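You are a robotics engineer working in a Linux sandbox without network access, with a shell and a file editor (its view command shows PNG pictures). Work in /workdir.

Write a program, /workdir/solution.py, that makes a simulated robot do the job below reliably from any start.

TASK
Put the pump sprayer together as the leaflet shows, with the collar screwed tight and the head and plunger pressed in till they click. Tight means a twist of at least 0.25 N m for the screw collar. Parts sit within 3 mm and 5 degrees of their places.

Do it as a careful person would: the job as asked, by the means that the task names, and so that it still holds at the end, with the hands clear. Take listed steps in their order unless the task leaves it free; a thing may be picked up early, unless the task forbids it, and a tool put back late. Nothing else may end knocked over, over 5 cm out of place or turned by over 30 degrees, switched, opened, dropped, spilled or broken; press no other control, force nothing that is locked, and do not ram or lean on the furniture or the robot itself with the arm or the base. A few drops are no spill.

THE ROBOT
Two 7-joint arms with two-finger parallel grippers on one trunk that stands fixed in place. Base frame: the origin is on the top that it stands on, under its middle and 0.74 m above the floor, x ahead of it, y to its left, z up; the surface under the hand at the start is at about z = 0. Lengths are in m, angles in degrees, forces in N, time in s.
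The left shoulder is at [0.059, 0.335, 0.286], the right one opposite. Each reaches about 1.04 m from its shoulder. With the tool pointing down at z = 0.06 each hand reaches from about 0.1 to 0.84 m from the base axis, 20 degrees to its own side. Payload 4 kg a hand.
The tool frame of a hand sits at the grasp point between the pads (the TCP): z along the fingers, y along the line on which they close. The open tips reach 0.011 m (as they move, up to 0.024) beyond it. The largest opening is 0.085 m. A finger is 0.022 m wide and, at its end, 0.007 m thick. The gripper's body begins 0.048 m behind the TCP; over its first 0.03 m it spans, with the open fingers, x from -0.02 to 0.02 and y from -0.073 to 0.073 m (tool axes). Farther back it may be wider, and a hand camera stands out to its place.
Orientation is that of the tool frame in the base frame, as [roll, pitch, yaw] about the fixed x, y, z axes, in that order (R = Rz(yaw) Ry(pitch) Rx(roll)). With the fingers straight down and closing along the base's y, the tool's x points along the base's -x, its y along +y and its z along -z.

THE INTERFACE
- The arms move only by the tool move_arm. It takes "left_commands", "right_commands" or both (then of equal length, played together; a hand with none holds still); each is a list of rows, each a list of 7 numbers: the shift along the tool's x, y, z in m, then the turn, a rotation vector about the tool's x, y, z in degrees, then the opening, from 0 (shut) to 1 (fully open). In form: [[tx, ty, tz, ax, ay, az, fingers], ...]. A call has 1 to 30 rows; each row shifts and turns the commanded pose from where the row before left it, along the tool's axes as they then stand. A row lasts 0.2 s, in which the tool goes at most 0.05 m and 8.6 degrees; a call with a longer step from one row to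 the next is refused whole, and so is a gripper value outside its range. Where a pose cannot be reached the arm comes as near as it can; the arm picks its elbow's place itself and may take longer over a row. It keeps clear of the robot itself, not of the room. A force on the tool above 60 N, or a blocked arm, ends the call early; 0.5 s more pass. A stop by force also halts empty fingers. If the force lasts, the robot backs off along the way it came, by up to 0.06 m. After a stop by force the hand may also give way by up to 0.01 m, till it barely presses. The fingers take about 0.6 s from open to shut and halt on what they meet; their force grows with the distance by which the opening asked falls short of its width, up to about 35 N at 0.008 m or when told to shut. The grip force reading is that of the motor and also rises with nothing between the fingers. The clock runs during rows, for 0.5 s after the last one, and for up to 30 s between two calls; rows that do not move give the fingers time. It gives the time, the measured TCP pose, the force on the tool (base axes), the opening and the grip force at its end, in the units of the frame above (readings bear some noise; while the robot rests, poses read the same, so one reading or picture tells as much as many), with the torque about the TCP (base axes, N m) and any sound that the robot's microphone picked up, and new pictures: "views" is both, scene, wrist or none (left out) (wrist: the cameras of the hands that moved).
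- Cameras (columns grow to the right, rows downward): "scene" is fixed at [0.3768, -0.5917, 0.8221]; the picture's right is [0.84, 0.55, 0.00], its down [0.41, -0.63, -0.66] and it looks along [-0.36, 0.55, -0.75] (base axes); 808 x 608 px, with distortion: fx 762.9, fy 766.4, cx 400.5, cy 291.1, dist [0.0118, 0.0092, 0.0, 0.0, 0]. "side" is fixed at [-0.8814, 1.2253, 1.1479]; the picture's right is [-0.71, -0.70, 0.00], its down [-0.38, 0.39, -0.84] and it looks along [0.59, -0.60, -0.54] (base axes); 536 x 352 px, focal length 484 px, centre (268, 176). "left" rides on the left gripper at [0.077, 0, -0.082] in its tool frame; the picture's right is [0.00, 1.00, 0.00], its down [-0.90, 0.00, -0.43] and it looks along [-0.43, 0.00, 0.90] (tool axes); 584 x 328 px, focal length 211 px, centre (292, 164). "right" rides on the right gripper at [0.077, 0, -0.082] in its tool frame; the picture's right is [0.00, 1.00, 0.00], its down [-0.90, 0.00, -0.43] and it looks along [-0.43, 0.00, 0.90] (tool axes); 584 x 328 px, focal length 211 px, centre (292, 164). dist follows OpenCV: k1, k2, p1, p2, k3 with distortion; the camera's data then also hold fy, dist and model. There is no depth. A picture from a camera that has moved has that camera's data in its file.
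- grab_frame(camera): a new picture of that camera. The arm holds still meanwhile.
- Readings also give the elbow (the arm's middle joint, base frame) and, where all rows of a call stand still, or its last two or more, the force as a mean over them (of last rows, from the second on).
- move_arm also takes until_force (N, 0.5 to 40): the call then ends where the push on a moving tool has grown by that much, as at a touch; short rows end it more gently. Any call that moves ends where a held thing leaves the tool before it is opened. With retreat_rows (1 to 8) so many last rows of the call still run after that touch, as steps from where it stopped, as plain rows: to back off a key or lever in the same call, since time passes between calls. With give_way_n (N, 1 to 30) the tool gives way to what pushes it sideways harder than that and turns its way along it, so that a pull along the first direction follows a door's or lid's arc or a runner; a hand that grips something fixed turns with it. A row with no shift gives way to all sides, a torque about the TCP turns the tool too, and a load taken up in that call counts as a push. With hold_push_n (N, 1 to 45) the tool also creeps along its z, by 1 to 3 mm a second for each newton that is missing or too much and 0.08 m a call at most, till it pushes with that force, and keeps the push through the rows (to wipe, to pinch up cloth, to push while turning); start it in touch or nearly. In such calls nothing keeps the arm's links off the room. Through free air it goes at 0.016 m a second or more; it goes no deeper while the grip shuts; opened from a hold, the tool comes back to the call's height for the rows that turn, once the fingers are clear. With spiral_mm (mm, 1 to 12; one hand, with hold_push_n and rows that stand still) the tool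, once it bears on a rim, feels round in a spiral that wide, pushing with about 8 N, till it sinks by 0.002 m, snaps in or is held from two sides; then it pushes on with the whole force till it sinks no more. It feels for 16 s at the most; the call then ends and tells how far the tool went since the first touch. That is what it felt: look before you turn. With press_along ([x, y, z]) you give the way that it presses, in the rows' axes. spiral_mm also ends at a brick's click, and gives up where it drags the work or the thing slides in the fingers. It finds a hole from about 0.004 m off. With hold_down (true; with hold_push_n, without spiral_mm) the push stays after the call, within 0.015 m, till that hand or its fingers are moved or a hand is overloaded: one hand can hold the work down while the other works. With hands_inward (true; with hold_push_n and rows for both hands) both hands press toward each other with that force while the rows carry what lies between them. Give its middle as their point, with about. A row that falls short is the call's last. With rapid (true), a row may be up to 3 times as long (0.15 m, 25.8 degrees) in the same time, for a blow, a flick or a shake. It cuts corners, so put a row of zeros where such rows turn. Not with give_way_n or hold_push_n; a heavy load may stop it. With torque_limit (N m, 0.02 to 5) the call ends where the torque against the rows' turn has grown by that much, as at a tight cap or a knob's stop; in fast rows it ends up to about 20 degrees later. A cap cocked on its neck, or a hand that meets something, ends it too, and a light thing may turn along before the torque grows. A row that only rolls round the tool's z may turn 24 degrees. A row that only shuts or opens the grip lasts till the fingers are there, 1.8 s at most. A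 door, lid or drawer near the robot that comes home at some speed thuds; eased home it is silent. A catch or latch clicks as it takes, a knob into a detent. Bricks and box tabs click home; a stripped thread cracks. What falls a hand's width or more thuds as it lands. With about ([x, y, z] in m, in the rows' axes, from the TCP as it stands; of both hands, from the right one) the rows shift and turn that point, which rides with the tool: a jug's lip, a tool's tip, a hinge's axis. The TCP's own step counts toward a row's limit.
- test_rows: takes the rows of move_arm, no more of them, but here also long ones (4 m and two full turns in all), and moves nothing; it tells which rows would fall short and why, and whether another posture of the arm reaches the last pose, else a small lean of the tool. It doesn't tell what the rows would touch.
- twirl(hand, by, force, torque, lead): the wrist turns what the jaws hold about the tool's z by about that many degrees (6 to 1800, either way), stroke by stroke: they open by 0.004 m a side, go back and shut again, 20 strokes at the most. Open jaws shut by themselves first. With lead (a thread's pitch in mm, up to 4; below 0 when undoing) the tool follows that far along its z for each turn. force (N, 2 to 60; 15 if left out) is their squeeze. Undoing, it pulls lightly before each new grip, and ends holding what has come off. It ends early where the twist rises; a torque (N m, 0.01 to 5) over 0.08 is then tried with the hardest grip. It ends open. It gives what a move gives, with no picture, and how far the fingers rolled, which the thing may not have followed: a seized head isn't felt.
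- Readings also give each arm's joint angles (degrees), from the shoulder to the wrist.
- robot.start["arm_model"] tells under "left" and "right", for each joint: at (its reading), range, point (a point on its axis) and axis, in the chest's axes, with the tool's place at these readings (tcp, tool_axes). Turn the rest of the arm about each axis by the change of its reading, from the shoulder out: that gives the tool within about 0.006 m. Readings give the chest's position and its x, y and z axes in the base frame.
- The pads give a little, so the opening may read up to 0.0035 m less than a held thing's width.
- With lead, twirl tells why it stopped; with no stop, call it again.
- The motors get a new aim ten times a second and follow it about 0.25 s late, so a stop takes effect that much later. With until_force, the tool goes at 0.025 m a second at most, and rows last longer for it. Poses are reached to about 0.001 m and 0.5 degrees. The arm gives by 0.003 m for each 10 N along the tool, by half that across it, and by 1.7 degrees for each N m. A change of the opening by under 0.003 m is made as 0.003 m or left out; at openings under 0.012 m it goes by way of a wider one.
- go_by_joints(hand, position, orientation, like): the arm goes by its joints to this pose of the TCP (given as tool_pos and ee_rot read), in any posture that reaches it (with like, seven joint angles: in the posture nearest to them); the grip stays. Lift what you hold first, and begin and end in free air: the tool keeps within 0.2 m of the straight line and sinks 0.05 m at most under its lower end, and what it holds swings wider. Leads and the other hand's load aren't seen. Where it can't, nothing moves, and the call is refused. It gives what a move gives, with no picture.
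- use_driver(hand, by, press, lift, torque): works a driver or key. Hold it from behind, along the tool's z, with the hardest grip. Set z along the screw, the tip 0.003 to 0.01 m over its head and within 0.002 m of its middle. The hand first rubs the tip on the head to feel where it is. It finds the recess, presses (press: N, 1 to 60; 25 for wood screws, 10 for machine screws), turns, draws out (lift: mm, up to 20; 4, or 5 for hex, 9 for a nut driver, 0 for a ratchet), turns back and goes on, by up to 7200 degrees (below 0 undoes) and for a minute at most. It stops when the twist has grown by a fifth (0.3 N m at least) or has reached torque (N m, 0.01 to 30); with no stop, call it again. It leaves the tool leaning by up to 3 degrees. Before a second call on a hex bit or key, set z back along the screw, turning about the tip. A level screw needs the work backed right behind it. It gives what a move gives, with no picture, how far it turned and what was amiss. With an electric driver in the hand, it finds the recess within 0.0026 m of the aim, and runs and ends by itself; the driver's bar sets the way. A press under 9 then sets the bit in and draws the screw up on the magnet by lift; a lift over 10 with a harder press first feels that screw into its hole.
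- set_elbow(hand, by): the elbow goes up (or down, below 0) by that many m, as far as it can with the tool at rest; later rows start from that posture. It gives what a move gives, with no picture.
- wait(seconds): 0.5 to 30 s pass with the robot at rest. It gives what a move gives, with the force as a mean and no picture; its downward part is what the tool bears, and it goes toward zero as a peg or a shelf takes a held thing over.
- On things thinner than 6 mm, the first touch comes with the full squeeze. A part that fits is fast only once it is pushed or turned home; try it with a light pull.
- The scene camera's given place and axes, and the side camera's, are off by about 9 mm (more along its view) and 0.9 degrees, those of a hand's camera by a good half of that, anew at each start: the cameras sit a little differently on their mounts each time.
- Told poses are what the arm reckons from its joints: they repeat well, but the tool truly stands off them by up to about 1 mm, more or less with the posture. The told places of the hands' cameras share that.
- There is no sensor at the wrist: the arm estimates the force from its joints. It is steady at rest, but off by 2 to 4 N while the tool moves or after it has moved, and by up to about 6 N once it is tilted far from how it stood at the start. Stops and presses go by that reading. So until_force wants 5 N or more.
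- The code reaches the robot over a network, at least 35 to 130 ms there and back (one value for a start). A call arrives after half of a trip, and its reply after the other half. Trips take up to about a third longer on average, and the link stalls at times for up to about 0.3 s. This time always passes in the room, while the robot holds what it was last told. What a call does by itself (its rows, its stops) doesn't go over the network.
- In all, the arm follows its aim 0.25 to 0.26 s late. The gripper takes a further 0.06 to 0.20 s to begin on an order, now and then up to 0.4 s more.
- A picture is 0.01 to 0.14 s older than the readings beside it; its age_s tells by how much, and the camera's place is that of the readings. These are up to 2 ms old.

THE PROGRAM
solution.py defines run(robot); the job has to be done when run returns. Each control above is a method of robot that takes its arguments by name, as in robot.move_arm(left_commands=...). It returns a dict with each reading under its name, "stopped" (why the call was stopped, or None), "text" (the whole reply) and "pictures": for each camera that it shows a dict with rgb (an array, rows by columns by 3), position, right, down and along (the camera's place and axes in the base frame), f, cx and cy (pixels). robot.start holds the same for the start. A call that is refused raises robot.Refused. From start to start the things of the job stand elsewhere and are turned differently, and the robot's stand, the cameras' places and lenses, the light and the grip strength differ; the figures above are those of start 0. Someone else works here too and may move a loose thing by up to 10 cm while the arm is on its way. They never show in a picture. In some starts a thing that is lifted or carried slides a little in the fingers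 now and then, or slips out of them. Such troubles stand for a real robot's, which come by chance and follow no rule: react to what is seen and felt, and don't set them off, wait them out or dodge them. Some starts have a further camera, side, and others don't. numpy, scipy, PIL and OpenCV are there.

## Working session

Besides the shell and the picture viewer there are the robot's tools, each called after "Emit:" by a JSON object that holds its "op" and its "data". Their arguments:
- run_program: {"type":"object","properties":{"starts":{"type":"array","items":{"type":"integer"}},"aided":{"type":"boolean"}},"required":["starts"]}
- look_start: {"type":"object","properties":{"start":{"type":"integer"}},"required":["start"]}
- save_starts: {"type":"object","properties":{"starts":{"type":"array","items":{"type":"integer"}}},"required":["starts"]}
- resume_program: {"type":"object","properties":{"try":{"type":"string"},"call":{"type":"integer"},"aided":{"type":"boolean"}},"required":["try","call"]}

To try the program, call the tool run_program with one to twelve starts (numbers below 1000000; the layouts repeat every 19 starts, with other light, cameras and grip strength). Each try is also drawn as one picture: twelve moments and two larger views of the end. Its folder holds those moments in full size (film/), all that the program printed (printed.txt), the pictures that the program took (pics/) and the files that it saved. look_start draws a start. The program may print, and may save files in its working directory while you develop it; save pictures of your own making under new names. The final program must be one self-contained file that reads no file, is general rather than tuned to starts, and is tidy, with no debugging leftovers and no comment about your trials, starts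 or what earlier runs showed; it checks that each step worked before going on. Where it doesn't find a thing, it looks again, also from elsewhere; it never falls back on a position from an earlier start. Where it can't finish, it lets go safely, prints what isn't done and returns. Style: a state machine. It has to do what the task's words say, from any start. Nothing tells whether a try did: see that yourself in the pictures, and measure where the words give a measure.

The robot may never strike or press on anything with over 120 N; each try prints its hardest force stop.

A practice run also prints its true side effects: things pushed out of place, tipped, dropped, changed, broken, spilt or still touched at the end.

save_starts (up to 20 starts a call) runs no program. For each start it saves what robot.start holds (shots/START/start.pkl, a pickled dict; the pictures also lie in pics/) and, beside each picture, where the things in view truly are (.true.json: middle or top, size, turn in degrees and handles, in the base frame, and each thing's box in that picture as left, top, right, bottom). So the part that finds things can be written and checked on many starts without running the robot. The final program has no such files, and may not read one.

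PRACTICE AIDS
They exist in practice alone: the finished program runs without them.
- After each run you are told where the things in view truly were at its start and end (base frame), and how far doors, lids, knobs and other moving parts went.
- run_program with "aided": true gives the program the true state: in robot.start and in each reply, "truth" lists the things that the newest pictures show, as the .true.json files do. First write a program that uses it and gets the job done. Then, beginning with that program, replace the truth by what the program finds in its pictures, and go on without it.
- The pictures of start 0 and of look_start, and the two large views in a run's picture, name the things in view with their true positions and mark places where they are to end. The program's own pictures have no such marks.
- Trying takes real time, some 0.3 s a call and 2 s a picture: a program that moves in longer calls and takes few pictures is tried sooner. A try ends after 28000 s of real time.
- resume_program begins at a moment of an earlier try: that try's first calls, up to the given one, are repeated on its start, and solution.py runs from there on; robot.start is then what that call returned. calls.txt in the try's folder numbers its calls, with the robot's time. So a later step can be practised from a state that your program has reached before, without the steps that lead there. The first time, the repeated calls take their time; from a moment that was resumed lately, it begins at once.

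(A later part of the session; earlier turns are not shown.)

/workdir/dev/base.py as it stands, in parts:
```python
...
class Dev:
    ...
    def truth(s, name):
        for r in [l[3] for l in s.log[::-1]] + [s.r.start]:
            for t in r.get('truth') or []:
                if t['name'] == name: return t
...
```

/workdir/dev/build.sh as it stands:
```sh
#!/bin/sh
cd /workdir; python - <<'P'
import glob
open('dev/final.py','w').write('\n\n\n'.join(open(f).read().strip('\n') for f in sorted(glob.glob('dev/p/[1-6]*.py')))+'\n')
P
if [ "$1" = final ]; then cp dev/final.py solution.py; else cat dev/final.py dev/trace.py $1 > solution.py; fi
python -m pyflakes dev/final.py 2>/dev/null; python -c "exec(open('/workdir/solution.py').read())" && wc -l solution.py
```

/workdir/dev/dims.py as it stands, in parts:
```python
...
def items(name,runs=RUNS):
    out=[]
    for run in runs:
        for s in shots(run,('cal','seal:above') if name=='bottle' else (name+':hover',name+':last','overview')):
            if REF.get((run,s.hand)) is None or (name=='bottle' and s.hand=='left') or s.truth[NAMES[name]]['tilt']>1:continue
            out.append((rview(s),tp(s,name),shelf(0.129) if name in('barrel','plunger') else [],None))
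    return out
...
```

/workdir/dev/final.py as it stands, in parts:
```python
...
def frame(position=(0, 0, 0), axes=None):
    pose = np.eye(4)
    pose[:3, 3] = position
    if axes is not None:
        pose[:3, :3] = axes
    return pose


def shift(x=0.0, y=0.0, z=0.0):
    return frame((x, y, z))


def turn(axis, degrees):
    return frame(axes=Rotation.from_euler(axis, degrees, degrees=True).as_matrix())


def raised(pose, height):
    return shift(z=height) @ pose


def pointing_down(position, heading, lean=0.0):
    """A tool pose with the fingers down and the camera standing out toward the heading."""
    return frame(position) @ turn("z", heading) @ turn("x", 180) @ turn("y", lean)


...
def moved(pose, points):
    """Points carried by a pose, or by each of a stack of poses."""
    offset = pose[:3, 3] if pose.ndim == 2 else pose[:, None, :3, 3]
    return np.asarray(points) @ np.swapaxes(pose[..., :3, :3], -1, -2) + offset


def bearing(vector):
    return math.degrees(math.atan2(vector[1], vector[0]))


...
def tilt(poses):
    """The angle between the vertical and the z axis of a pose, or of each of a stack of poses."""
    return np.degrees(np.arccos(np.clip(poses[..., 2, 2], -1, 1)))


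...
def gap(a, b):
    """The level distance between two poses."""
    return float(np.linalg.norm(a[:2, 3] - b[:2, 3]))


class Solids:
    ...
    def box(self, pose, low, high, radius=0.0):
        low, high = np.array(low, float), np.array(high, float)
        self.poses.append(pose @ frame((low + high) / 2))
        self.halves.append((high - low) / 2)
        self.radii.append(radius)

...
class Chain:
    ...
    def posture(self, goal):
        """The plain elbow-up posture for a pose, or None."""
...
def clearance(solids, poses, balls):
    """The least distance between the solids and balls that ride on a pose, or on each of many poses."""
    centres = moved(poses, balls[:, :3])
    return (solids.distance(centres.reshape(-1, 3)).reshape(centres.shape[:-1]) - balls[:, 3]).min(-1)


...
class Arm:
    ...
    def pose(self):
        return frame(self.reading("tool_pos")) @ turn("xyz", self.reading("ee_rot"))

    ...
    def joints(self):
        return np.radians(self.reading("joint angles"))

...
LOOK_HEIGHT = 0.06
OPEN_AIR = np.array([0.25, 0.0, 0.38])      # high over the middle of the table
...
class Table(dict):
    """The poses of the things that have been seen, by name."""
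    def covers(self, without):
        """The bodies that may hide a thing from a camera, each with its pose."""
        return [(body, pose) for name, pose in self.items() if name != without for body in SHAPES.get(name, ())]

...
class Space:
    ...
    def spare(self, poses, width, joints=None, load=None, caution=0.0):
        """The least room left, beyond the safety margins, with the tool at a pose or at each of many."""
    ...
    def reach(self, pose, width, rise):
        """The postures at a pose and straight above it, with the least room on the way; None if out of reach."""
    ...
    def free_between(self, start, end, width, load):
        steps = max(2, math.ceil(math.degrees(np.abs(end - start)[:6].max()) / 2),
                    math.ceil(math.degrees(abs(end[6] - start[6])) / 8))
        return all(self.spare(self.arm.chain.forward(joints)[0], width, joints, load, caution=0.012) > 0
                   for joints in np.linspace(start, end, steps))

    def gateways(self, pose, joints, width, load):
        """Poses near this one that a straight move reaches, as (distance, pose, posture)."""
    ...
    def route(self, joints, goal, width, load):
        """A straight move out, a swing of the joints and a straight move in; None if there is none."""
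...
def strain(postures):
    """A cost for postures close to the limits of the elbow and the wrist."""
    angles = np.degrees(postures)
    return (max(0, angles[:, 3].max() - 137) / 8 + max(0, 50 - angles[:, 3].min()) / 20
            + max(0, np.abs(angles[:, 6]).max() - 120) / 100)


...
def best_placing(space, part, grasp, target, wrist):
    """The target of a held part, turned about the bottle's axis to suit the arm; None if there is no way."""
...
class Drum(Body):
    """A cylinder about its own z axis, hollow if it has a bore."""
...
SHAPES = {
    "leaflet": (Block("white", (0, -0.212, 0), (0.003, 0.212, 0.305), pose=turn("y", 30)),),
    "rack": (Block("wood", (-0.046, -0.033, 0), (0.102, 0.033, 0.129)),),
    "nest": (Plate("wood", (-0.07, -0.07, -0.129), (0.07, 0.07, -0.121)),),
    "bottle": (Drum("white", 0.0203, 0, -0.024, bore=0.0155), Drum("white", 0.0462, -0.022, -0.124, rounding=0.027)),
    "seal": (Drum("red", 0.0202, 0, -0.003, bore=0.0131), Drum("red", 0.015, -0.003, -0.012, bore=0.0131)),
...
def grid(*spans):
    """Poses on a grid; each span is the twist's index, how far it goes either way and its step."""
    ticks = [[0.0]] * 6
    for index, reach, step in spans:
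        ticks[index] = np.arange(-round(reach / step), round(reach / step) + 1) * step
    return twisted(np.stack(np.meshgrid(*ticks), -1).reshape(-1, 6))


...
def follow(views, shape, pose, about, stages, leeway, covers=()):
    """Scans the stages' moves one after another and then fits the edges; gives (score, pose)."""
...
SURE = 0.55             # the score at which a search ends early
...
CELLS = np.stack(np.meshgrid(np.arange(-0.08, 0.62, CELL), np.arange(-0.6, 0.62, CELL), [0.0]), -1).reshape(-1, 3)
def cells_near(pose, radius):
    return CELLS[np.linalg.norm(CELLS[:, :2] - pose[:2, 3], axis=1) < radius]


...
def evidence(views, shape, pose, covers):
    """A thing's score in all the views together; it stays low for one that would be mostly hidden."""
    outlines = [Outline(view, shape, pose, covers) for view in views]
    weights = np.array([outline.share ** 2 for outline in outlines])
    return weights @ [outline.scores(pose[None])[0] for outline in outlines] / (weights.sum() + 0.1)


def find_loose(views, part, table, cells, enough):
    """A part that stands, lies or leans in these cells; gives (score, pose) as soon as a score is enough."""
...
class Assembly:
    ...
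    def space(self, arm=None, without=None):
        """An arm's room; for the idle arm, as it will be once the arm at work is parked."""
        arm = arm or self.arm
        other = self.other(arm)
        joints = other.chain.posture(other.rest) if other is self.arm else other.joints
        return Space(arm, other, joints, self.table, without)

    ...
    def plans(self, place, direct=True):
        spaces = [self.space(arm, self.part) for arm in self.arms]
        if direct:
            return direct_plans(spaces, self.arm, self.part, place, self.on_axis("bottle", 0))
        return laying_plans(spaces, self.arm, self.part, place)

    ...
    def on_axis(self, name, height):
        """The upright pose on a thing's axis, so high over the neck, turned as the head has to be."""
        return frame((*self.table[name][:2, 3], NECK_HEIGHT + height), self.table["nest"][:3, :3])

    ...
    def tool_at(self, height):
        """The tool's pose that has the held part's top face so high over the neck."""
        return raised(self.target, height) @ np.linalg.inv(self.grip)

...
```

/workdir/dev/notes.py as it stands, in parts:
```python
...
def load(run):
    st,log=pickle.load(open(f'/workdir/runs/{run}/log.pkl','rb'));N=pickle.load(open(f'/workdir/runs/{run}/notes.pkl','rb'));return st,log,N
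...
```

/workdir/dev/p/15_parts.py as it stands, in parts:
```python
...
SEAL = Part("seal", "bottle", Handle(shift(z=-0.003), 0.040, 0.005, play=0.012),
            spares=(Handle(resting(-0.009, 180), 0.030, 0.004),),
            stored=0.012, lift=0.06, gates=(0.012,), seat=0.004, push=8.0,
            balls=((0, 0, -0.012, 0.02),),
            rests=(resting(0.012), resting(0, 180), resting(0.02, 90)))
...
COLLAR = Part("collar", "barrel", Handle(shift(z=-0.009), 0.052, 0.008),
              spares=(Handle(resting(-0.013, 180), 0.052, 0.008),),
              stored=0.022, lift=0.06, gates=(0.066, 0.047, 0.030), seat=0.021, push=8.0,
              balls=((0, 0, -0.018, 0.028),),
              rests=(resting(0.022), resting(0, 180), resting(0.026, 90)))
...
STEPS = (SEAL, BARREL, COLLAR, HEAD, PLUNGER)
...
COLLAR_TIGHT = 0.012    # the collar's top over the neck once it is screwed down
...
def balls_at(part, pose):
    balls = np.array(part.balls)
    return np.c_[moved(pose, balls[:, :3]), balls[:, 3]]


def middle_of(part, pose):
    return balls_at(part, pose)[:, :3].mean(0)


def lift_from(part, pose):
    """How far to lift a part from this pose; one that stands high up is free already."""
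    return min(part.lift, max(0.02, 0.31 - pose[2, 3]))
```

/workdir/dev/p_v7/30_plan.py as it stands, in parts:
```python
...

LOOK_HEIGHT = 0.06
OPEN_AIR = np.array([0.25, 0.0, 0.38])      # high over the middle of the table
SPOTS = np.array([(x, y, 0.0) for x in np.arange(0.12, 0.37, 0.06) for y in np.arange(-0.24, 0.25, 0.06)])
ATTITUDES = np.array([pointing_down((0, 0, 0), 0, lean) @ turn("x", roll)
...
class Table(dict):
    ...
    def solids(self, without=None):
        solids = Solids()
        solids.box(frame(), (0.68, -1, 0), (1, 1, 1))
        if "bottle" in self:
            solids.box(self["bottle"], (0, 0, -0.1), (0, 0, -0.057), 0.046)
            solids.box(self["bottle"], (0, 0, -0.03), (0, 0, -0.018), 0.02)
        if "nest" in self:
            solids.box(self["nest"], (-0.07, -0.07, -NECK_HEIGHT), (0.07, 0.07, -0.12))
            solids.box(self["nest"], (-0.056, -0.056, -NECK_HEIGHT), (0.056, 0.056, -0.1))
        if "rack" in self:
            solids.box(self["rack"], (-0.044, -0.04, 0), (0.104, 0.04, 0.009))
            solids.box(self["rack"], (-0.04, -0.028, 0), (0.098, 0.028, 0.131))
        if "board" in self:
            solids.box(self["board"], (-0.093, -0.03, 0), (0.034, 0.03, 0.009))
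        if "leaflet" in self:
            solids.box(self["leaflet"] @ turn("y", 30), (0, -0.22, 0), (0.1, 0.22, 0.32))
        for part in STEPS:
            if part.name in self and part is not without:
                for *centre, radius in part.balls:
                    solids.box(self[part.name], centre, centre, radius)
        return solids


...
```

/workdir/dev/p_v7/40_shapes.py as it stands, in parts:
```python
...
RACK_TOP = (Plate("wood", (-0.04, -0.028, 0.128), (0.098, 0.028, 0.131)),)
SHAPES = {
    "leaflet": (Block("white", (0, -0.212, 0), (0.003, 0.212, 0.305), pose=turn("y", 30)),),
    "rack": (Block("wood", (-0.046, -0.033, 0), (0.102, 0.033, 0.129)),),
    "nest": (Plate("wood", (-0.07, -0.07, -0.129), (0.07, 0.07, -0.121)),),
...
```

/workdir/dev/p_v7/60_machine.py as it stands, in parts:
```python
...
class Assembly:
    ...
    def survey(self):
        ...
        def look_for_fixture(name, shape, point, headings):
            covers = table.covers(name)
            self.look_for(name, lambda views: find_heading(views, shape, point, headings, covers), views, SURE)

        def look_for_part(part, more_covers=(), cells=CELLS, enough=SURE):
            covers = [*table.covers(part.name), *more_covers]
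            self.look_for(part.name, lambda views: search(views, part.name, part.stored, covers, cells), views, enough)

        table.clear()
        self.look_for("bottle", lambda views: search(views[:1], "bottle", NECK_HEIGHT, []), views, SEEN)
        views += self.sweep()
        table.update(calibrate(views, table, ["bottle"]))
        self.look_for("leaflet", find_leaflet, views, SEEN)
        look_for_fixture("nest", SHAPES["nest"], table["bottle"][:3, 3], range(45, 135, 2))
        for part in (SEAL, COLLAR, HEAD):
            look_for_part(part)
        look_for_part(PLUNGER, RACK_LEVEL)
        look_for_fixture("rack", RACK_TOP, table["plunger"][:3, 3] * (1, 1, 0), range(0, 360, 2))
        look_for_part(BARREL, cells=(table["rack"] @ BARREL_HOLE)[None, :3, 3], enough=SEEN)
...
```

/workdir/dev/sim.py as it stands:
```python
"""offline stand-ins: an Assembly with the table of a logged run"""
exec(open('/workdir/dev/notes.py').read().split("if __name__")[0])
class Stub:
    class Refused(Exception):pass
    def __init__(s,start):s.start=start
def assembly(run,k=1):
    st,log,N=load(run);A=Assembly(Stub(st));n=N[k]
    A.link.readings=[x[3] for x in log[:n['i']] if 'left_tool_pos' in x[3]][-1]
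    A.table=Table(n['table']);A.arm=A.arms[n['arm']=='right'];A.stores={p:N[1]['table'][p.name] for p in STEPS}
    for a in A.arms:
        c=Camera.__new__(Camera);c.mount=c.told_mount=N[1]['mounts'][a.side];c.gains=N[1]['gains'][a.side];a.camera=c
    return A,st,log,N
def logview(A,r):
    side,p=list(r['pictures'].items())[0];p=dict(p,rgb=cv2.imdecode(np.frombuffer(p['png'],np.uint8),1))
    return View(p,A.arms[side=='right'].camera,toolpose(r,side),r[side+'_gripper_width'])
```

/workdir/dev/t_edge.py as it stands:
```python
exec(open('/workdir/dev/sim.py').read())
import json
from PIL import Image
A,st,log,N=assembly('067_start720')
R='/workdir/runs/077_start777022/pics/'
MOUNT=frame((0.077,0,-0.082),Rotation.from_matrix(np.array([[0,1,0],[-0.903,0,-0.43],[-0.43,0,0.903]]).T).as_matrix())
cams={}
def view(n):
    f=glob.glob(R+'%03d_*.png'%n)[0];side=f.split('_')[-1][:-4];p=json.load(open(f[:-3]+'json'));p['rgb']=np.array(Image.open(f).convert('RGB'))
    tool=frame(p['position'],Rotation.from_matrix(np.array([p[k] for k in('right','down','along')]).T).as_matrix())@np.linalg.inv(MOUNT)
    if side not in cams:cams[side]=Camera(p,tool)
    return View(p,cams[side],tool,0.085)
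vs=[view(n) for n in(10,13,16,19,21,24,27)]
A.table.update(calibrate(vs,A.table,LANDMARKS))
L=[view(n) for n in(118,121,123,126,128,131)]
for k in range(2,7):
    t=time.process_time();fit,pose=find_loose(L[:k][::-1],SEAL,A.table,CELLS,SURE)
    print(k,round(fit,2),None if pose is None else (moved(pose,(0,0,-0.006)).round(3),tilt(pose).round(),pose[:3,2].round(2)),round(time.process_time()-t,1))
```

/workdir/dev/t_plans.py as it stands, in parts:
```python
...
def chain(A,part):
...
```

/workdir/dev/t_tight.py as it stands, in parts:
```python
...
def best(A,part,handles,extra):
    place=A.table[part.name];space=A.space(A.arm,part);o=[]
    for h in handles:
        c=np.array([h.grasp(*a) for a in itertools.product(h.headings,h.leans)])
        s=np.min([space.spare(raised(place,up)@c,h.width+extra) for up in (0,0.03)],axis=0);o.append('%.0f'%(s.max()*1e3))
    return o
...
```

View /workdir/v/a.png

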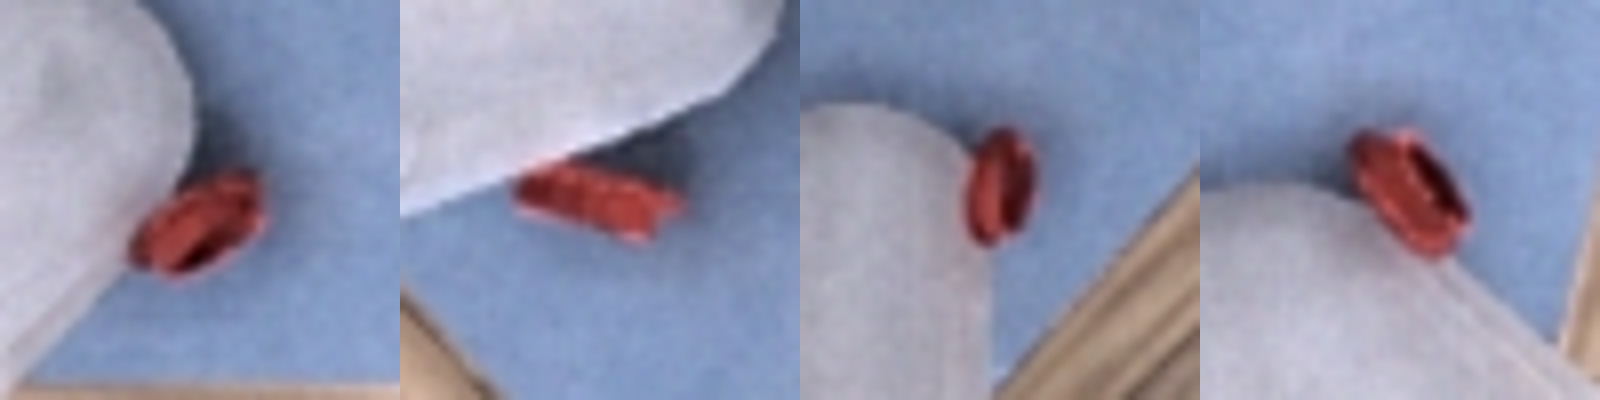

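```bash
cd /workdir; export OMP_NUM_THREADS=1; cat >> dev/t_edge.py <<'E'
print('--- with posts')
SHAPES['post']=(Drum('white',0.046,0.25,0),)
A.table['post']=frame(A.arms[0].chain.shoulder*(1,1,0));print(A.table['post'][:3,3])
sol=Table.solids
def solids(self,without=None):
    s=sol(self,without);s.box(self['post'],(0,0,0),(0,0,0.25),0.046);return s
Table.solids=solids
for k in range(2,7):
    t=time.process_time();fit,pose=find_loose(L[:k][::-1],SEAL,A.table,CELLS,SURE)
    print(k,round(fit,2),None if pose is None else (moved(pose,(0,0,-0.006)).round(3),tilt(pose).round(),pose[:3,2].round(2)),round(time.process_time()-t,1))
cov=A.table.covers('seal');best=[]
for h in range(0,360,15):
  for tp in(70,80,90,100,110):
    p=frame((0.023,0.279,0.02))@turn('z',h)@turn('y',tp)@shift(z=0.006)
    p=follow(L,SHAPES['seal'],p,frame((0.023,0.279,0.02)),[grid(*[(a,0.004,0.002) for a in range(3)])],[0.003]*3+[5]*3,cov)[1] if tp==90 else None
    if p is not None:best.append((round(evidence(L,SHAPES['seal'],p,cov),2),h,tilt(p).round(),p[:3,2].round(2)))
for b in sorted(best,key=lambda b:-b[0])[:6]:print(b)
E
python dev/t_edge.py | sed 's/np.float64//g;s/array//g' | tail -13
```

```text
--- with posts
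[0.0649 0.3278 0.    ]
2 0.41 (([0.024, 0.281, 0.02 ]), (90.0), ([0.91, 0.42, 0.  ])) 1.5
3 0.4 (([0.023, 0.282, 0.02 ]), (90.0), ([0.91, 0.42, 0.  ])) 2.4
4 0.42 (([0.022, 0.287, 0.02 ]), (90.0), ([ 1.  , -0.04,  0.  ])) 3.9
5 0.47 (([0.024, 0.281, 0.023]), (119.0), ([ 0.67,  0.57, -0.48])) 5.6
6 0.47 (([0.024, 0.281, 0.023]), (119.0), ([ 0.67,  0.57, -0.48])) 5.9
((0.48), 45, (107.0), ([ 0.68,  0.68, -0.3 ]))
((0.41), 0, (88.0), ([ 1.  , -0.03,  0.04]))
((0.41), 15, (86.0), ([0.98, 0.16, 0.07]))
((0.4), 345, (90.0), ([ 0.97, -0.22,  0.01]))
((0.39), 195, (88.0), ([-0.96, -0.29,  0.04]))
((0.38), 30, (83.0), ([0.92, 0.38, 0.12]))
```

```bash
cd /workdir; export OMP_NUM_THREADS=1; cat > /tmp/t.py <<'E'
exec(open('/workdir/dev/sim.py').read())
for r in('067_start720','067_start714','066_start700','074_start807'):
    A,st,log,N=assembly(r)
    for a in A.arms:print(r,a.side,a.chain.points[0].round(4),a.chain.points[1].round(4),np.degrees(a.chain.rest[0]).round())
A,st,log,N=assembly('067_start720')
for tp,c in((119,(0.024,0.281,0.021)),(107,(0.023,0.279,0.02))):
    p=frame(c)@turn('z',45)@turn('y',tp)@shift(z=0.006);A.table['seal']=p
    t=time.process_time()
    for d in(True,False):
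        for arm,h,g in itertools.islice(A.plans(p,d),3):print(tp,d,arm.side,h.width,round(180-float(tilt(p@g))),round(180-float(tilt(g))),round(time.process_time()-t))
E
python /tmp/t.py; cat dev/t_nudge.py | head -30
```

```text
067_start720 left [0.0601 0.3302 0.1575] [0.0649 0.3278 0.2858] 117.0
067_start720 right [ 0.0599 -0.3298  0.1575] [ 0.062  -0.3348  0.2858] 23.0
067_start714 left [0.0601 0.33   0.1576] [0.0646 0.3271 0.2859] 122.0
067_start714 right [ 0.0599 -0.33    0.1576] [ 0.0621 -0.3349  0.2859] 25.0
066_start700 left [0.06   0.3299 0.1576] [0.0648 0.3276 0.2859] 116.0
066_start700 right [ 0.06   -0.3301  0.1576] [ 0.0622 -0.335   0.2859] 25.0
074_start807 left [0.0599 0.3301 0.1575] [0.0605 0.3354 0.2858] 6.0
074_start807 right [ 0.0599 -0.3299  0.1575] [ 0.0648 -0.3277  0.2858] 114.0
119 False left 0.03 46 165 3
119 False left 0.03 47 165 3
119 False left 0.03 41 160 3
107 False right 0.03 29 135 3
107 False left 0.03 43 145 3
107 False left 0.03 44 150 3
"""t_nudge.py [all|failed] : random moves of the seal and the collar in every layout; which have no plan"""
exec(open('/workdir/dev/sim.py').read())
RUNS=['051_start%d'%s for s in range(500,512)]+['052_start%d'%s for s in range(512,519)]
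def setup(run,name):
    A,st,log,N=assembly(run,1);part=[p for p in STEPS if p.name==name][0];A.done=STEPS.index(part)
    if name=='collar':A.table['seal']=A.on_axis('bottle',0.004);A.table['barrel']=A.on_axis('bottle',0.044)
    return A,part
def has_plan(A,part,xy):
    A.table[part.name]=place=frame((*xy,part.stored))
    return next(A.ways(place) if hasattr(A,'ways') else itertools.chain(A.plans(place),A.plans(place,False)),None)
def job(a):
    run,name=a;A,part=setup(run,name);rng=np.random.default_rng(int(run[9:]));home=A.table[name][:2,3].copy();n=0;bad=[]
    sp=A.space(A.arm,part);sol=A.table.solids(part);sol.box(frame(), (-0.09, -0.03, 0), (0.067, 0.03, 0.102))
    while n<40:
        t=rng.uniform(0,2*np.pi);xy=home+rng.uniform(0.05,0.1)*np.array([np.cos(t),np.sin(t)]);pt=np.array([[*xy,0.008]])
        d=min(sol.distance(pt)[0],sp.body.distance(pt)[0])-part.handle.width/2
        if d<0.008 or xy[0]<-0.03:continue
        n+=1
        if d<0.05 and has_plan(A,part,xy) is None:bad.append((run,name,xy,d))
    return bad
def again(b):
    A,part=setup(*b[:2]);r=has_plan(A,part,b[2])
    return b,r
if __name__=='__main__':
  with Pool(2) as P:
    if sys.argv[1]=='all':
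        B=[b for r in P.map(job,[(r,n) for r in RUNS for n in('seal','collar')],1) for b in r];pickle.dump(B,open('/tmp/nudge.pkl','wb'));print(len(B),'of',19*80)
        for b in B:print(b[0][9:],b[1],b[2].round(3),'%.0f'%(b[3]*1e3))
    else:
        R=P.map(again,pickle.load(open('/tmp/nudge.pkl','rb')),1);print(sum(r is None for b,r in R),'left of',len(R))
```

```bash
cd /workdir; export OMP_NUM_THREADS=1; python - <<'E'
s=open('dev/p/30_plan.py').read()
s=s.replace('''        for part in STEPS:
            if part.name in self and part is not without:''','''        for name in self.keys() & {"left post", "right post"}:
            solids.box(self[name], (0, 0, 0), (0, 0, 0.15), 0.046)
        for part in STEPS:
            if part.name in self and part is not without:''')
open('dev/p/30_plan.py','w').write(s)
s=open('dev/p/60_machine.py').read()
s=s.replace('''        table.clear()
''','''        table.clear()
        table.update({f"{arm.side} post": frame(arm.chain.points[0] * (1, 1, 0)) for arm in self.arms})
''')
open('dev/p/60_machine.py','w').write(s)
s=open('dev/t_edge.py').read()
s=s[:s.index("print('--- with")].replace("L=[view","A.table['left post']=frame((0.06,0.33,0))\nL=[view")
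open('dev/t_edge.py','w').write(s)
E
dev/build.sh; python dev/t_edge.py | sed 's/np.float64//g;s/array//g'; head -12 dev/notes.py; cat dev/t_loose.py | head -40
```

```text
1834 solution.py
2 0.41 (([0.024, 0.281, 0.02 ]), (90.0), ([0.91, 0.42, 0.  ])) 1.4
3 0.33 (([0.023, 0.281, 0.02 ]), (90.0), ([0.91, 0.42, 0.  ])) 2.2
4 0.39 (([0.023, 0.281, 0.022]), (120.0), ([ 0.61,  0.61, -0.5 ])) 4.0
5 0.38 (([0.022, 0.285, 0.02 ]), (90.0), ([1.  , 0.07, 0.  ])) 5.5
6 0.38 (([0.022, 0.285, 0.02 ]), (90.0), ([1.  , 0.07, 0.  ])) 5.8
"""notes.py RUN [from [to]] : states with estimates against the truth"""
exec(open('/workdir/dev/data.py').read())
def load(run):
    st,log=pickle.load(open(f'/workdir/runs/{run}/log.pkl','rb'));N=pickle.load(open(f'/workdir/runs/{run}/notes.pkl','rb'));return st,log,N
def truth_at(st,log,i):
    truth={t['name']:t for t in st.get('truth') or []}
    for t,n,kw,r in log[:i]:
        if n!='test_rows':truth.update({x['name']:x for x in r.get('truth') or []})
    return truth
SIZE={'seal':0.012,'barrel':0.156,'collar':0.022,'head':0.031,'plunger':0.118}
def centre(name,pose): return moved(pose,(0.002*(name=='head'),0,-SIZE[name]/2))
if __name__=='__main__':
"""t_loose.py parts [far|near] : find_loose on logged views against the truth"""
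exec(open('/workdir/dev/cases.py').read())
mode=sys.argv[2]
def near_cases():
    out=[]
    for f in sorted(glob.glob('/workdir/runs/02[3-5]*/notes.pkl')+glob.glob('/workdir/runs/03*/notes.pkl')):
        N=pickle.load(open(f,'rb'));seen=set()
        for k,n in enumerate(N):
            if n['state']=='inspect' and n['part'] not in seen and 'room' not in (n['err'] or ''): out.append((f.split('/')[3],n['part'],k));seen.add(n['part'])
    return out
def job(c):
    A,views,tr=case(*c);name=c[1]
    if tr['centre'][2]>0.08 or tr['centre'][0]>0.6 or not views:return
    t=time.process_time()
    if mode=='far': fit,pose=find_loose(views[:2],PARTS[name],A.table.covers(name),CELLS,SURE)
    else: fit,pose=find_loose(views,PARTS[name],A.table.covers(name),cells_near(frame(tr['centre']),0.13),1.0)
    t=time.process_time()-t
    if pose is None:return f'{c} none <<<'
    err=np.linalg.norm(centre(name,pose)-tr['centre'])*1e3
    return f"{c[0][1:3]}.{c[0][9:]} {name} t{tr['tilt']} {t:.0f}s -> {fit:.2f} e{err:.0f} t{tilt(pose):.0f}"+('  <<<' if err>6 or abs(tilt(pose)-tr['tilt'])>8 else '')
if __name__=='__main__':
    with Pool(2) as P:
        for o in P.imap(job,[c for n in sys.argv[1].split(',') for c in (list_cases() if mode=='far' else near_cases()) if c[1]==n]):
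            if o:print(o,flush=True)
```

```bash
cd /workdir; export OMP_NUM_THREADS=1; cat dev/cases.py; cat > dev/t_loose2.py <<'E'
"""all logged search/inspect finds of seal and collar, redone with variants"""
exec(open('/workdir/dev/sim.py').read())
import dataclasses
def cases():
    out=[]
    for f in sorted(glob.glob('/workdir/runs/0[4-7]*/notes.pkl')):
        run=f.split('/')[3];N=pickle.load(open(f,'rb'))
        if not N or N[0]['state']!='survey':continue
        for k,n in enumerate(N):
            if k>1 and n['state'] in('search','inspect') and n['part'] in sys.argv[1].split(',') and not n['err'] and gap(n['table'][n['part']],N[1]['table'][n['part']])>0.01 and gap(n['table'][n['part']],n['table']['bottle'])>0.02:out.append((run,k))
    return out
def job(c):
    run,k=c;A,st,log,N=assembly(run,k);n=N[k];P=[p for p in STEPS if p.name==n['part']][0];ref=n['table'][P.name]
    views=[logview(A,r) for t,nn,kw,r in log[N[k-1]['i']:n['i']] if r.get('pictures')][::-1];out=[]
    for var in('old','cov'):
        T=Table(A.table);part=P
        if var=='old':
            if P.name in('seal','collar'):object.__setattr__(P,'rests',RESTS[P.name][:2])
        else:
            object.__setattr__(P,'rests',RESTS[P.name]);T['left post']=frame((0.06,0.33,0));T['right post']=frame((0.06,-0.33,0))
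        t=time.process_time()
        fit,pose=find_loose(views,P,T,*((CELLS,SURE) if n['state']=='search' else (cells_near(ref,0.13),1.0)))
        out.append('%.2f e%.0f t%.0f %.0fs'%(fit,1e3*np.linalg.norm(middle_of(P,pose)-middle_of(P,ref)),tilt(pose),time.process_time()-t) if pose is not None else 'none')
    return f"{run[1:3]}.{run[9:]} {P.name} {n['state'][:3]} t{tilt(ref):.0f} "+' | '.join(out)+('  <<<' if out[0].split()[1:3]!=out[1].split()[1:3] else '')
RESTS={p.name:p.rests for p in STEPS}
SHAPES['left post']=SHAPES['right post']=(Drum('white',0.046,0.25,0),)
if __name__=='__main__':
    C=cases();print(len(C),flush=True)
    with Pool(2) as Pp:
        for o in Pp.imap(job,C):print(o,flush=True)
E
timeout 560 python dev/t_loose2.py seal,collar > /tmp/o.txt; wc -l /tmp/o.txt; grep -c . /tmp/o.txt; grep '<<<\|ins' /tmp/o.txt; head -12 /tmp/o.txt
```

```text
"""cases of fallen or moved parts: (label, name, views, table, truth)"""
exec(open('/workdir/dev/sim.py').read())
def list_cases():
    out=[]
    for f in sorted(glob.glob('/workdir/runs/022*/notes.pkl')):
        out+=[(f.split('/')[3],n,None) for n in('barrel','plunger','head','collar','seal')]
    for f in sorted(glob.glob('/workdir/runs/01[89]*/notes.pkl')+glob.glob('/workdir/runs/02[013-9]*/notes.pkl')+glob.glob('/workdir/runs/03*/notes.pkl')):
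        N=pickle.load(open(f,'rb'));seen=set()
        for k,n in enumerate(N):
            if n['state']=='search' and n['part'] not in seen: out.append((f.split('/')[3],n['part'],k));seen.add(n['part'])
    return out
def case(run,name,k):
    A,st,log,N=assembly(run)
    if k is None:
        tr=truth_at(st,log,len(log))[NAMES[name]]
        views=[logview(A,r) for t,n,kw,r in log if t=='lookout' and r.get('pictures')]
        for p in STEPS:A.table.pop(p.name)
    else:
        A.table=Table(N[k-1]['table']);tr=truth_at(st,log,N[k]['i'])[NAMES[name]]
        views=[logview(A,r) for t,n,kw,r in log[N[k-1]['i']:N[k]['i']] if r.get('pictures')]
    return A,views,tr
PARTS={p.name:p for p in STEPS}
22 /tmp/o.txt
22
54.619 seal ins t24 0.67 e0 t24 4s | 0.67 e0 t24 7s
67.719 seal ins t19 0.88 e0 t19 3s | 0.88 e0 t19 5s
21
51.502 seal sea t0 0.80 e0 t0 0s | 0.80 e0 t0 0s
51.504 collar sea t0 0.74 e0 t0 3s | 0.74 e0 t0 3s
51.505 collar sea t0 0.71 e0 t0 3s | 0.71 e0 t0 3s
53.610 seal sea t0 0.70 e0 t0 0s | 0.70 e0 t0 0s
53.610 seal sea t0 0.69 e0 t0 0s | 0.69 e0 t0 0s
53.610 seal sea t0 0.69 e0 t0 0s | 0.69 e0 t0 0s
54.612 collar sea t0 0.74 e0 t0 3s | 0.74 e0 t0 3s
54.618 collar sea t0 0.78 e0 t0 3s | 0.78 e0 t0 3s
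54.619 seal sea t0 0.63 e0 t0 1s | 0.63 e0 t0 1s
54.619 seal ins t24 0.67 e0 t24 4s | 0.67 e0 t24 7s
54.621 seal sea t0 0.77 e0 t0 0s | 0.77 e0 t0 0s
```

```bash
cd /workdir; export OMP_NUM_THREADS=1; python - <<'E'
s=open('dev/p/40_shapes.py').read()
s=s.replace('''SHAPES = {
''','''SHAPES = {
    **dict.fromkeys(POSTS, (Drum("white", 0.046, 0.25, 0),)),
''')
open('dev/p/40_shapes.py','w').write(s)
s=open('dev/p/30_plan.py').read()
s=s.replace('''self.keys() & {"left post", "right post"}:''','''self.keys() & POSTS:''')
s=s.replace('''LOOK_HEIGHT = 0.06
''','''LOOK_HEIGHT = 0.06
POSTS = ("left post", "right post")         # on which the arms stand
''')
open('dev/p/30_plan.py','w').write(s)
s=open('dev/p/60_machine.py').read()
s=s.replace('''{f"{arm.side} post": frame(arm.chain.points[0] * (1, 1, 0)) for arm in self.arms}''','''{post: frame(arm.chain.points[0] * (1, 1, 0)) for post, arm in zip(POSTS, self.arms)}''')
open('dev/p/60_machine.py','w').write(s)
E
python dev/notes.py 067_start714 2>&1 | sed -n 8,22p
cat > /tmp/g.py <<'E'
def go(A,spy,say):
    import dataclasses
    global STEPS
    A.table.update({post: frame(arm.chain.points[0] * (1, 1, 0)) for post, arm in zip(POSTS, A.arms)})
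    real=STEPS;P=A.part;k=A.done
    fake=dataclasses.replace(P,handle=P.spares[0],spares=(P.handle,),rests=P.rests[1::-1])
    STEPS=tuple(fake if p is P else p for p in real);A.stores[fake]=A.stores[P]
    st=A.approach;n=0
    while A.done==k and n<45:
        nm=st.__name__;n+=1
        if nm=='inspect' and STEPS is not real: STEPS=real;print('--- real');A.handle=P.handle;st=A.search;nm='search'
        try: st=st()
        except Setback as e: print(nm,e);st=A.recover
        T=A.table[P.name] if A.grip is None else A.arm.pose@A.grip
        if nm not in('recover',):print(nm,A.arm.side,A.arm.width,round(180-float(tilt(A.arm.pose))),'est',moved(T,(0,0,-P.stored/2)).round(3),round(float(tilt(T))),[(t['centre'],t['tilt']) for kk,t in spy.truth.items() if P.name in kk])
E
```

```text
53 180s cpu0 r seal fit est [0.211 0.001 0.135] t0 
58 201s cpu1 r seal check est [0.21  0.001 0.13 ] t13 0.83 
63 228s cpu0 r seal coax est [0.21  0.001 0.13 ] t13 
68 247s cpu1 r seal check est [0.21  0.    0.126] t0 0.92 
72 257s cpu2 r barrel approach est [0.231 0.271 0.092] t0 
76 262s cpu0 r barrel take est [0.23  0.271 0.092] t0 
77 269s cpu0 r barrel lift est [0.23  0.271 0.226] t0 
82 276s cpu1 r barrel carry est [0.21  0.    0.235] t0 0.72 
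84 279s cpu0 r barrel aim est [0.21  0.001 0.215] t0 
88 288s cpu0 r barrel fit est [ 0.21  -0.     0.095] t0 
93 307s cpu1 r barrel check est [ 0.21  -0.001  0.094] t0 0.73 
105 344s cpu2 l collar approach est [ 0.129 -0.103  0.011] t0 0.82 
109 350s cpu0 l collar take est [ 0.13  -0.103  0.011] t0 
110 353s cpu0 l collar lift est [ 0.13  -0.103  0.07 ] t0 
113 358s cpu1 l collar carry est [ 0.21  -0.002  0.209] t0 0.78 
```

```bash
cd /workdir; export OMP_NUM_THREADS=1; python dev/resume.py 067_start714 93 /tmp/g.py; python dev/t_edge.py | sed 's/np.float64//g;s/array//g'
```

```text
1872 solution.py
2 0.41 (([0.024, 0.281, 0.02 ]), (90.0), ([0.91, 0.42, 0.  ])) 1.5
3 0.4 (([0.023, 0.281, 0.02 ]), (90.0), ([0.9 , 0.43, 0.  ])) 2.5
4 0.47 (([0.024, 0.28 , 0.022]), (111.0), ([ 0.67,  0.65, -0.36])) 4.0
5 0.48 (([0.024, 0.28 , 0.022]), (111.0), ([ 0.67,  0.66, -0.35])) 5.5
6 0.48 (([0.024, 0.28 , 0.022]), (111.0), ([ 0.67,  0.66, -0.35])) 5.4
```

Emit:
{"op": "resume_program", "data": {"try": "067_start714", "call": 93, "aided": true}}

```text
start 714: the program ran to its end; ended at 936 s after 175 calls; force stops 0; side effects: pump barrel is still touched; picture: runs/081_start714/film.png
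truly, at the start (base frame, m): neck seal middle [0.168, 0.168, 0.006], turned -108.0 degrees; pump barrel middle [0.23, 0.27, 0.092], turned -90.0 degrees; screw collar middle [0.129, -0.101, 0.011], turned -94.0 degrees; sprayer head middle [0.25, -0.248, 0.025], turned -90.0 degrees; pump plunger middle [0.23, 0.21, 0.099], turned -90.0 degrees; sprayer leaflet middle [0.404, -0.103, 0.133], turned -90.0 degrees; sprayer bottle middle [0.21, 0.0, 0.069], turned -90.0 degrees
truly, at the end (base frame, m): neck seal middle [0.21, -0.001, 0.127], turned -122.0 degrees; pump barrel middle [0.371, 0.287, 0.15], turned -34.0 degrees; screw collar middle [0.129, -0.101, 0.011], turned -94.0 degrees; sprayer head middle [0.25, -0.248, 0.025], turned -90.0 degrees; pump plunger middle [0.23, 0.21, 0.099], turned -90.0 degrees; sprayer bottle middle [0.21, 0.0, 0.069], turned -90.0 degrees; sprayer leaflet middle [0.404, -0.103, 0.133], turned -90.0 degrees; glass polish tub middle [0.58, 0.52, 0.045], turned -72.0 degrees
.372 0.294 0.149] 83 [([0.371, 0.287, 0.15], 84)]
carry the right arm has no free way
carry right 0.0226 0 est [0.276 0.048 0.321] 50 [([0.274, 0.044, 0.326], 50)]
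carry the right arm has no free way
carry right 0.0226 0 est [0.276 0.048 0.321] 50 [([0.274, 0.044, 0.326], 50)]
carry the right arm has no free way
carry right 0.0226 0 est [0.276 0.048 0.321] 50 [([0.274, 0.044, 0.326], 50)]
put_back right 0.0456 35 est [0.373 0.294 0.014] 83 [([0.372, 0.287, 0.016], 83)]
search right 0.085 0 est [0.375 0.297 0.014] 83 [([0.372, 0.287, 0.016], 83)]
inspect right 0.085 0 est [0.374 0.295 0.014] 83 [([0.372, 0.287, 0.016], 83)]
approach right 0.0464 35 est [0.374 0.295 0.014] 83 [([0.372, 0.287, 0.016], 83)]
take right 0.0226 35 est [0.374 0.295 0.014] 83 [([0.372, 0.287, 0.015], 83)]
lift right 0.0226 35 est [0.374 0.295 0.149] 83 [([0.373, 0.287, 0.15], 83)]
carry the right arm has no free way
carry right 0.0226 0 est [0.277 0.049 0.322] 50 [([0.274, 0.043, 0.327], 50)]
carry the right arm has no free way
carry right 0.0226 0 est [0.277 0.049 0.322] 50 [([0.274, 0.043, 0.327], 50)]
carry the right arm has no free way
carry right 0.0226 0 est [0.277 0.049 0.322] 50 [([0.274, 0.043, 0.327], 50)]
put_back right 0.046 35 est [0.374 0.295 0.014] 83 [([0.373, 0.287, 0.015], 84)]
search right 0.0846 0 est [0.375 0.295 0.014] 83 [([0.373, 0.287, 0.015], 84)]
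inspect right 0.0846 0 est [0.375 0.295 0.014] 83 [([0.373, 0.287, 0.015], 84)]
approach right 0.046 35 est [0.375 0.295 0.014] 83 [([0.373, 0.287, 0.015], 84)]
take right 0.0226 35 est [0.375 0.294 0.014] 83 [([0.374, 0.287, 0.015], 84)]
lift right 0.0226 35 est [0.376 0.294 0.149] 83 [([0.375, 0.286, 0.15], 84)]
carry the right arm has no free way
carry right 0.0226 0 est [0.277 0.048 0.322] 50 [([0.274, 0.043, 0.326], 51)]
carry the right arm has no free way
carry right 0.0226 0 est [0.277 0.048 0.322] 50 [([0.275, 0.043, 0.326], 51)]
carry the right arm has no free way
carry right 0.0226 0 est [0.277 0.048 0.322] 50 [([0.275, 0.043, 0.326], 51)]
put_back right 0.046 34 est [0.374 0.294 0.014] 83 [([0.37, 0.288, 0.015], 84)]
search right 0.0846 0 est [0.372 0.295 0.014] 83 [([0.37, 0.288, 0.015], 84)]
inspect right 0.0846 0 est [0.372 0.296 0.014] 83 [([0.37, 0.288, 0.015], 84)]
approach right 0.046 34 est [0.372 0.296 0.014] 83 [([0.37, 0.288, 0.015], 84)]
take right 0.0226 34 est [0.372 0.296 0.014] 83 [([0.37, 0.288, 0.015], 84)]
lift right 0.0226 34 est [0.372 0.295 0.15 ] 83 [([0.371, 0.287, 0.151], 84)]
```

```bash
cd /workdir; export OMP_NUM_THREADS=1; head -20 runs/081_start714/printed.txt | cut -c1-120; cat > /tmp/t.py <<'E'
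exec(open('/workdir/dev/sim.py').read())
np.set_printoptions(suppress=True,precision=3,linewidth=150)
A,st,log,N=assembly('067_start714')
st2,log2,N2=load('081_start714')
k=[i for i,n in enumerate(N2) if n['state']=='carry' and n['err']][0];n=N2[k]
A.link.readings=[x[3] for x in log2[:n['i']] if 'left_tool_pos' in x[3]][-1]
A.table=Table(n['table']);A.arm=A.arms[n['arm']=='right'];A.done=1;A.grip=n['grip'];arm=A.arm;part=A.part
sp=A.space(without=part);A.target=best_placing(sp,part,np.linalg.inv(A.grip),A.on_axis('bottle',0),arm.joints[6])
goal=A.tool_at(part.gates[0]+0.025);load=balls_at(part,A.grip)
print('now',arm.pose[:3,3],np.degrees(arm.joints),sp.spare(arm.pose,arm.width,arm.joints,load,0.012))
post=arm.chain.posture(goal);print('goal',goal[:3,3],goal[:3,2],None if post is None else np.degrees(post))
if post is not None:
  for d,g,j in sp.gateways(goal,post,arm.width,load):print(round(d,2),g[:3,3],np.degrees(j).round(),sp.spare(g,arm.width,j,load,0.012).round(3),sp.free_between(arm.joints,j,arm.width,load))
for spin in part.spins:
    t=A.on_axis('bottle',0)@turn('z',spin);w=sp.reach(raised(t,part.seat)@np.linalg.inv(A.grip),part.handle.opening,max(part.gates[0]-part.seat+0.02,LOOK_HEIGHT))
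    print(spin,None if w is None else (np.degrees(w[0][0]).round(),np.degrees(w[0][-1]).round(),round(w[1],3),round(strain(w[0]),2)))
E
python /tmp/t.py
```

```text
approach right 0.0464 0 est [ 0.21  -0.     0.087] 0 [([0.21, -0.001, 0.095], 0)]
take right 0.0215 0 est [ 0.21  -0.     0.087] 0 [([0.21, -0.001, 0.095], 0)]
lift right 0.0215 0 est [0.21  0.    0.222] 0 [([0.21, 0.0, 0.23], 0)]
lay_down right 0.0456 60 est [0.373 0.303 0.049] 61 [([0.371, 0.287, 0.016], 83)]
--- real
search right 0.085 0 est [0.374 0.295 0.014] 83 [([0.371, 0.287, 0.016], 83)]
inspect right 0.085 0 est [0.373 0.295 0.014] 83 [([0.371, 0.287, 0.016], 83)]
approach right 0.0464 35 est [0.373 0.295 0.014] 83 [([0.371, 0.287, 0.016], 83)]
take right 0.0226 35 est [0.373 0.294 0.014] 83 [([0.372, 0.287, 0.015], 84)]
lift right 0.0226 35 est [0.372 0.294 0.149] 83 [([0.371, 0.287, 0.15], 84)]
carry the right arm has no free way
carry right 0.0226 0 est [0.276 0.048 0.321] 50 [([0.274, 0.044, 0.326], 50)]
carry the right arm has no free way
carry right 0.0226 0 est [0.276 0.048 0.321] 50 [([0.274, 0.044, 0.326], 50)]
carry the right arm has no free way
carry right 0.0226 0 est [0.276 0.048 0.321] 50 [([0.274, 0.044, 0.326], 50)]
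put_back right 0.0456 35 est [0.373 0.294 0.014] 83 [([0.372, 0.287, 0.016], 83)]
search right 0.085 0 est [0.375 0.297 0.014] 83 [([0.372, 0.287, 0.016], 83)]
inspect right 0.085 0 est [0.374 0.295 0.014] 83 [([0.372, 0.287, 0.016], 83)]
approach right 0.0464 35 est [0.374 0.295 0.014] 83 [([0.372, 0.287, 0.016], 83)]
now [ 0.249 -0.     0.38 ] [ 117.9   33.7  102.4   84.9  146.5 -100.9 -139.6] 0.01958261719641833
goal [0.219 0.002 0.309] [-0.753 -0.132 -0.645] [ 43.447  36.35   -0.     75.298 -26.79  110.769 -33.249]
0.0 [0.219 0.002 0.309] [ 43.  36.  -0.  75. -27. 111. -33.] -0.011 False
0 None
90 (array([ 43.,  47.,  -0.,  85., -25.,  93., -25.]), array([ 43.,  37.,  -0.,  76., -27., 110., -33.]), np.float64(0.017), 0.0)
180 None
270 (array([107.,  27.,   0., 132.,  67.,  56.,  26.]), array([107.,   8.,   0., 121.,  53.,  71.,  55.]), np.float64(-0.028), 0.0)
```

```bash
cd /workdir; export OMP_NUM_THREADS=1; cat dev/t_ways.py; cat > dev/t_carry.py <<'E'
"""t_carry.py N : random fallen parts; is there a plan, and a route to the bottle for it"""
exec(open('/workdir/dev/sim.py').read())
RUNS=['051_start%d'%s for s in range(500,512)]+['052_start%d'%s for s in range(512,519)]
def job(i):
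    rng=np.random.default_rng(i);A,st,log,N=assembly(RUNS[i%19],1);A.done=[1,4,1,4,3,0,2][i%7];part=A.part
    A.table.update({post: frame(arm.chain.points[0] * (1, 1, 0)) for post, arm in zip(POSTS, A.arms)})
    for p in STEPS[:A.done]:A.table[p.name]=A.on_axis('bottle',COLLAR_TIGHT if p is COLLAR else p.seat)
    sp=A.space(A.arm,part);sol=A.table.solids(part);sol.box(frame(), (-0.09, -0.03, 0), (0.067, 0.03, 0.102))
    rest=part.rests[{0:2,2:2,3:int(rng.integers(0,3))}.get(A.done,0)]
    while True:
        place=frame((rng.uniform(0.05,0.42),rng.uniform(-0.3,0.35),0))@turn('z',rng.uniform(0,360))@rest
        if min(clearance(s,place,np.array(part.balls)) for s in(sol,sp.body))>0.005:break
    A.table[part.name]=place;t=time.process_time()
    plan=next(itertools.chain(A.plans(place),A.plans(place,False)),None)
    if plan is None:return i,part.name,'none',place[:2,3].round(2)
    arm,h,g=plan
    if h is not part.handle:return i,part.name,'lay',''
    A.arm=A.arm;sp=A.space(arm,part);A.grip=np.linalg.inv(g);w=sp.reach(place@g,h.opening,max(lift_from(part,place),0.06));j=w[0][-1]
    A.target=best_placing(sp,part,g,A.on_axis('bottle',0),j[6])
    if A.target is None:return i,part.name,'notarget',''
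    goal=A.tool_at(part.gates[0]+0.025);load=balls_at(part,A.grip)
    if sp.route(j,goal,h.width,load):return i,part.name,'ok',''
    via=pointing_down(OPEN_AIR, bearing(OPEN_AIR - arm.chain.shoulder))
    if sp.route(j,via,h.width,load) and sp.route(arm.chain.posture(via),goal,h.width,load):return i,part.name,'via',''
    return i,part.name,'NOROUTE',place[:2,3].round(2)
if __name__=='__main__':
    with Pool(2) as P:R=P.map(job,range(int(sys.argv[1])),1)
    print(sorted(collections.Counter((r[1],r[2]) for r in R).items()))
    print([(r[0],r[1],r[2],r[3].tolist()) for r in R if r[2] in('none','NOROUTE')])
E
time timeout 570 python dev/t_carry.py 140
```

```text
"""t_ways.py : random moves of the seal and the collar; is there a plan, a way in and a way out (kinematics only)"""
exec(open('/workdir/dev/t_nudge.py').read().split("def job")[0])
if len(sys.argv)>2: exec(open(sys.argv[2]).read())
def fake(A,arm,pose,joints,width):
    r=A.link.readings=dict(A.link.readings);s=arm.side
    r[s+'_tool_pos']=pose[:3,3];r[s+'_ee_rot']=Rotation.from_matrix(pose[:3,:3]).as_euler('xyz',degrees=True);r[s+'_joint angles']=np.degrees(joints);r[s+'_gripper_width']=width
def trial(A,part,xy,rng):
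    base=A.link.readings;arm0=A.arm
    try:
        p=has_plan(A,part,xy)
        if p is None:return 'noplan'
        arm,handle,grasp=p
        if arm is not A.arm:
            fake(A,A.arm,A.arm.rest,A.arm.chain.posture(A.arm.rest),0.085);A.arm=arm
        air=pointing_down(OPEN_AIR,bearing(OPEN_AIR-arm.chain.shoulder));ja=arm.chain.posture(air)
        place=A.table[part.name];hover=raised(place@grasp,LOOK_HEIGHT)
        if not (A.space().route(arm.joints,hover,handle.opening,None) or A.space().route(ja,hover,handle.opening,None)):return 'noin'
        bad=0
        for k in range(2):
            lifted=frame(rng.normal(0,0.0008,3))@raised(place@grasp,lift_from(part,place));j=arm.chain.posture(lifted)
            if j is None:return 'noik'
            bad+=A.space(without=part).route(j,air,0.018 if part is SEAL else handle.width,balls_at(part,np.linalg.inv(grasp))) is None
        if bad:return 'noout'
        if A.space().route(arm.chain.posture(hover),air,FULL_OPENING,None) is None:return 'noopen'
        return 'ok'
    finally: A.link.readings=base;A.arm=arm0
def job(a):
    run,name=a;A,part=setup(run,name);rng=np.random.default_rng(int(run[9:]));home=A.table[name][:2,3].copy();n=0;out=[]
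    sp=A.space(A.arm,part);sol=A.table.solids(part);sol.box(frame(), (-0.09, -0.03, 0), (0.067, 0.03, 0.102))
    out.append((run,name,home,-1,trial(A,part,home,np.random.default_rng(1))))
    while n<int(sys.argv[1]):
        t=rng.uniform(0,2*np.pi);xy=home+rng.uniform(0.05,0.1)*np.array([np.cos(t),np.sin(t)]);pt=np.array([[*xy,0.008]])
        d=min(sol.distance(pt)[0],sp.body.distance(pt)[0])-part.handle.width/2
        if d<0.016 or xy[0]<-0.03:continue
        n+=1;out.append((run,name,xy,d,trial(A,part,xy,np.random.default_rng(n))))
    return out
if __name__=='__main__':
  with Pool(2) as P:B=[b for r in P.map(job,[(r,n) for r in RUNS for n in('seal','collar')],1) for b in r]
  pickle.dump(B,open('/tmp/ways.pkl','wb'));print(collections.Counter((b[1],b[3]<0,b[4]) for b in B))
  for b in B:
    if b[4]!='ok':print(b[0][9:],b[1],b[2].round(3),'%.0f'%(b[3]*1e3),b[4])
[(('barrel', 'NOROUTE'), 4), (('barrel', 'lay'), 17), (('barrel', 'none'), 1), (('barrel', 'ok'), 17), (('barrel', 'via'), 1), (('collar', 'lay'), 4), (('collar', 'ok'), 16), (('head', 'lay'), 14), (('head', 'ok'), 6), (('plunger', 'lay'), 13), (('plunger', 'none'), 1), (('plunger', 'ok'), 26), (('seal', 'lay'), 7), (('seal', 'none'), 3), (('seal', 'ok'), 10)]
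[(7, 'barrel', 'none', [0.16, 0.27]), (14, 'barrel', 'NOROUTE', [0.13, 0.12]), (19, 'seal', 'none', [0.16, 0.17]), (30, 'barrel', 'NOROUTE', [0.14, 0.12]), (42, 'barrel', 'NOROUTE', [0.34, -0.22]), (89, 'seal', 'none', [0.33, 0.18]), (107, 'barrel', 'NOROUTE', [0.09, 0.16]), (110, 'seal', 'none', [0.14, 0.27]), (134, 'plunger', 'none', [0.16, 0.22])]
real	2m43.910s
user	4m21.192s
sys	0m20.104s
```

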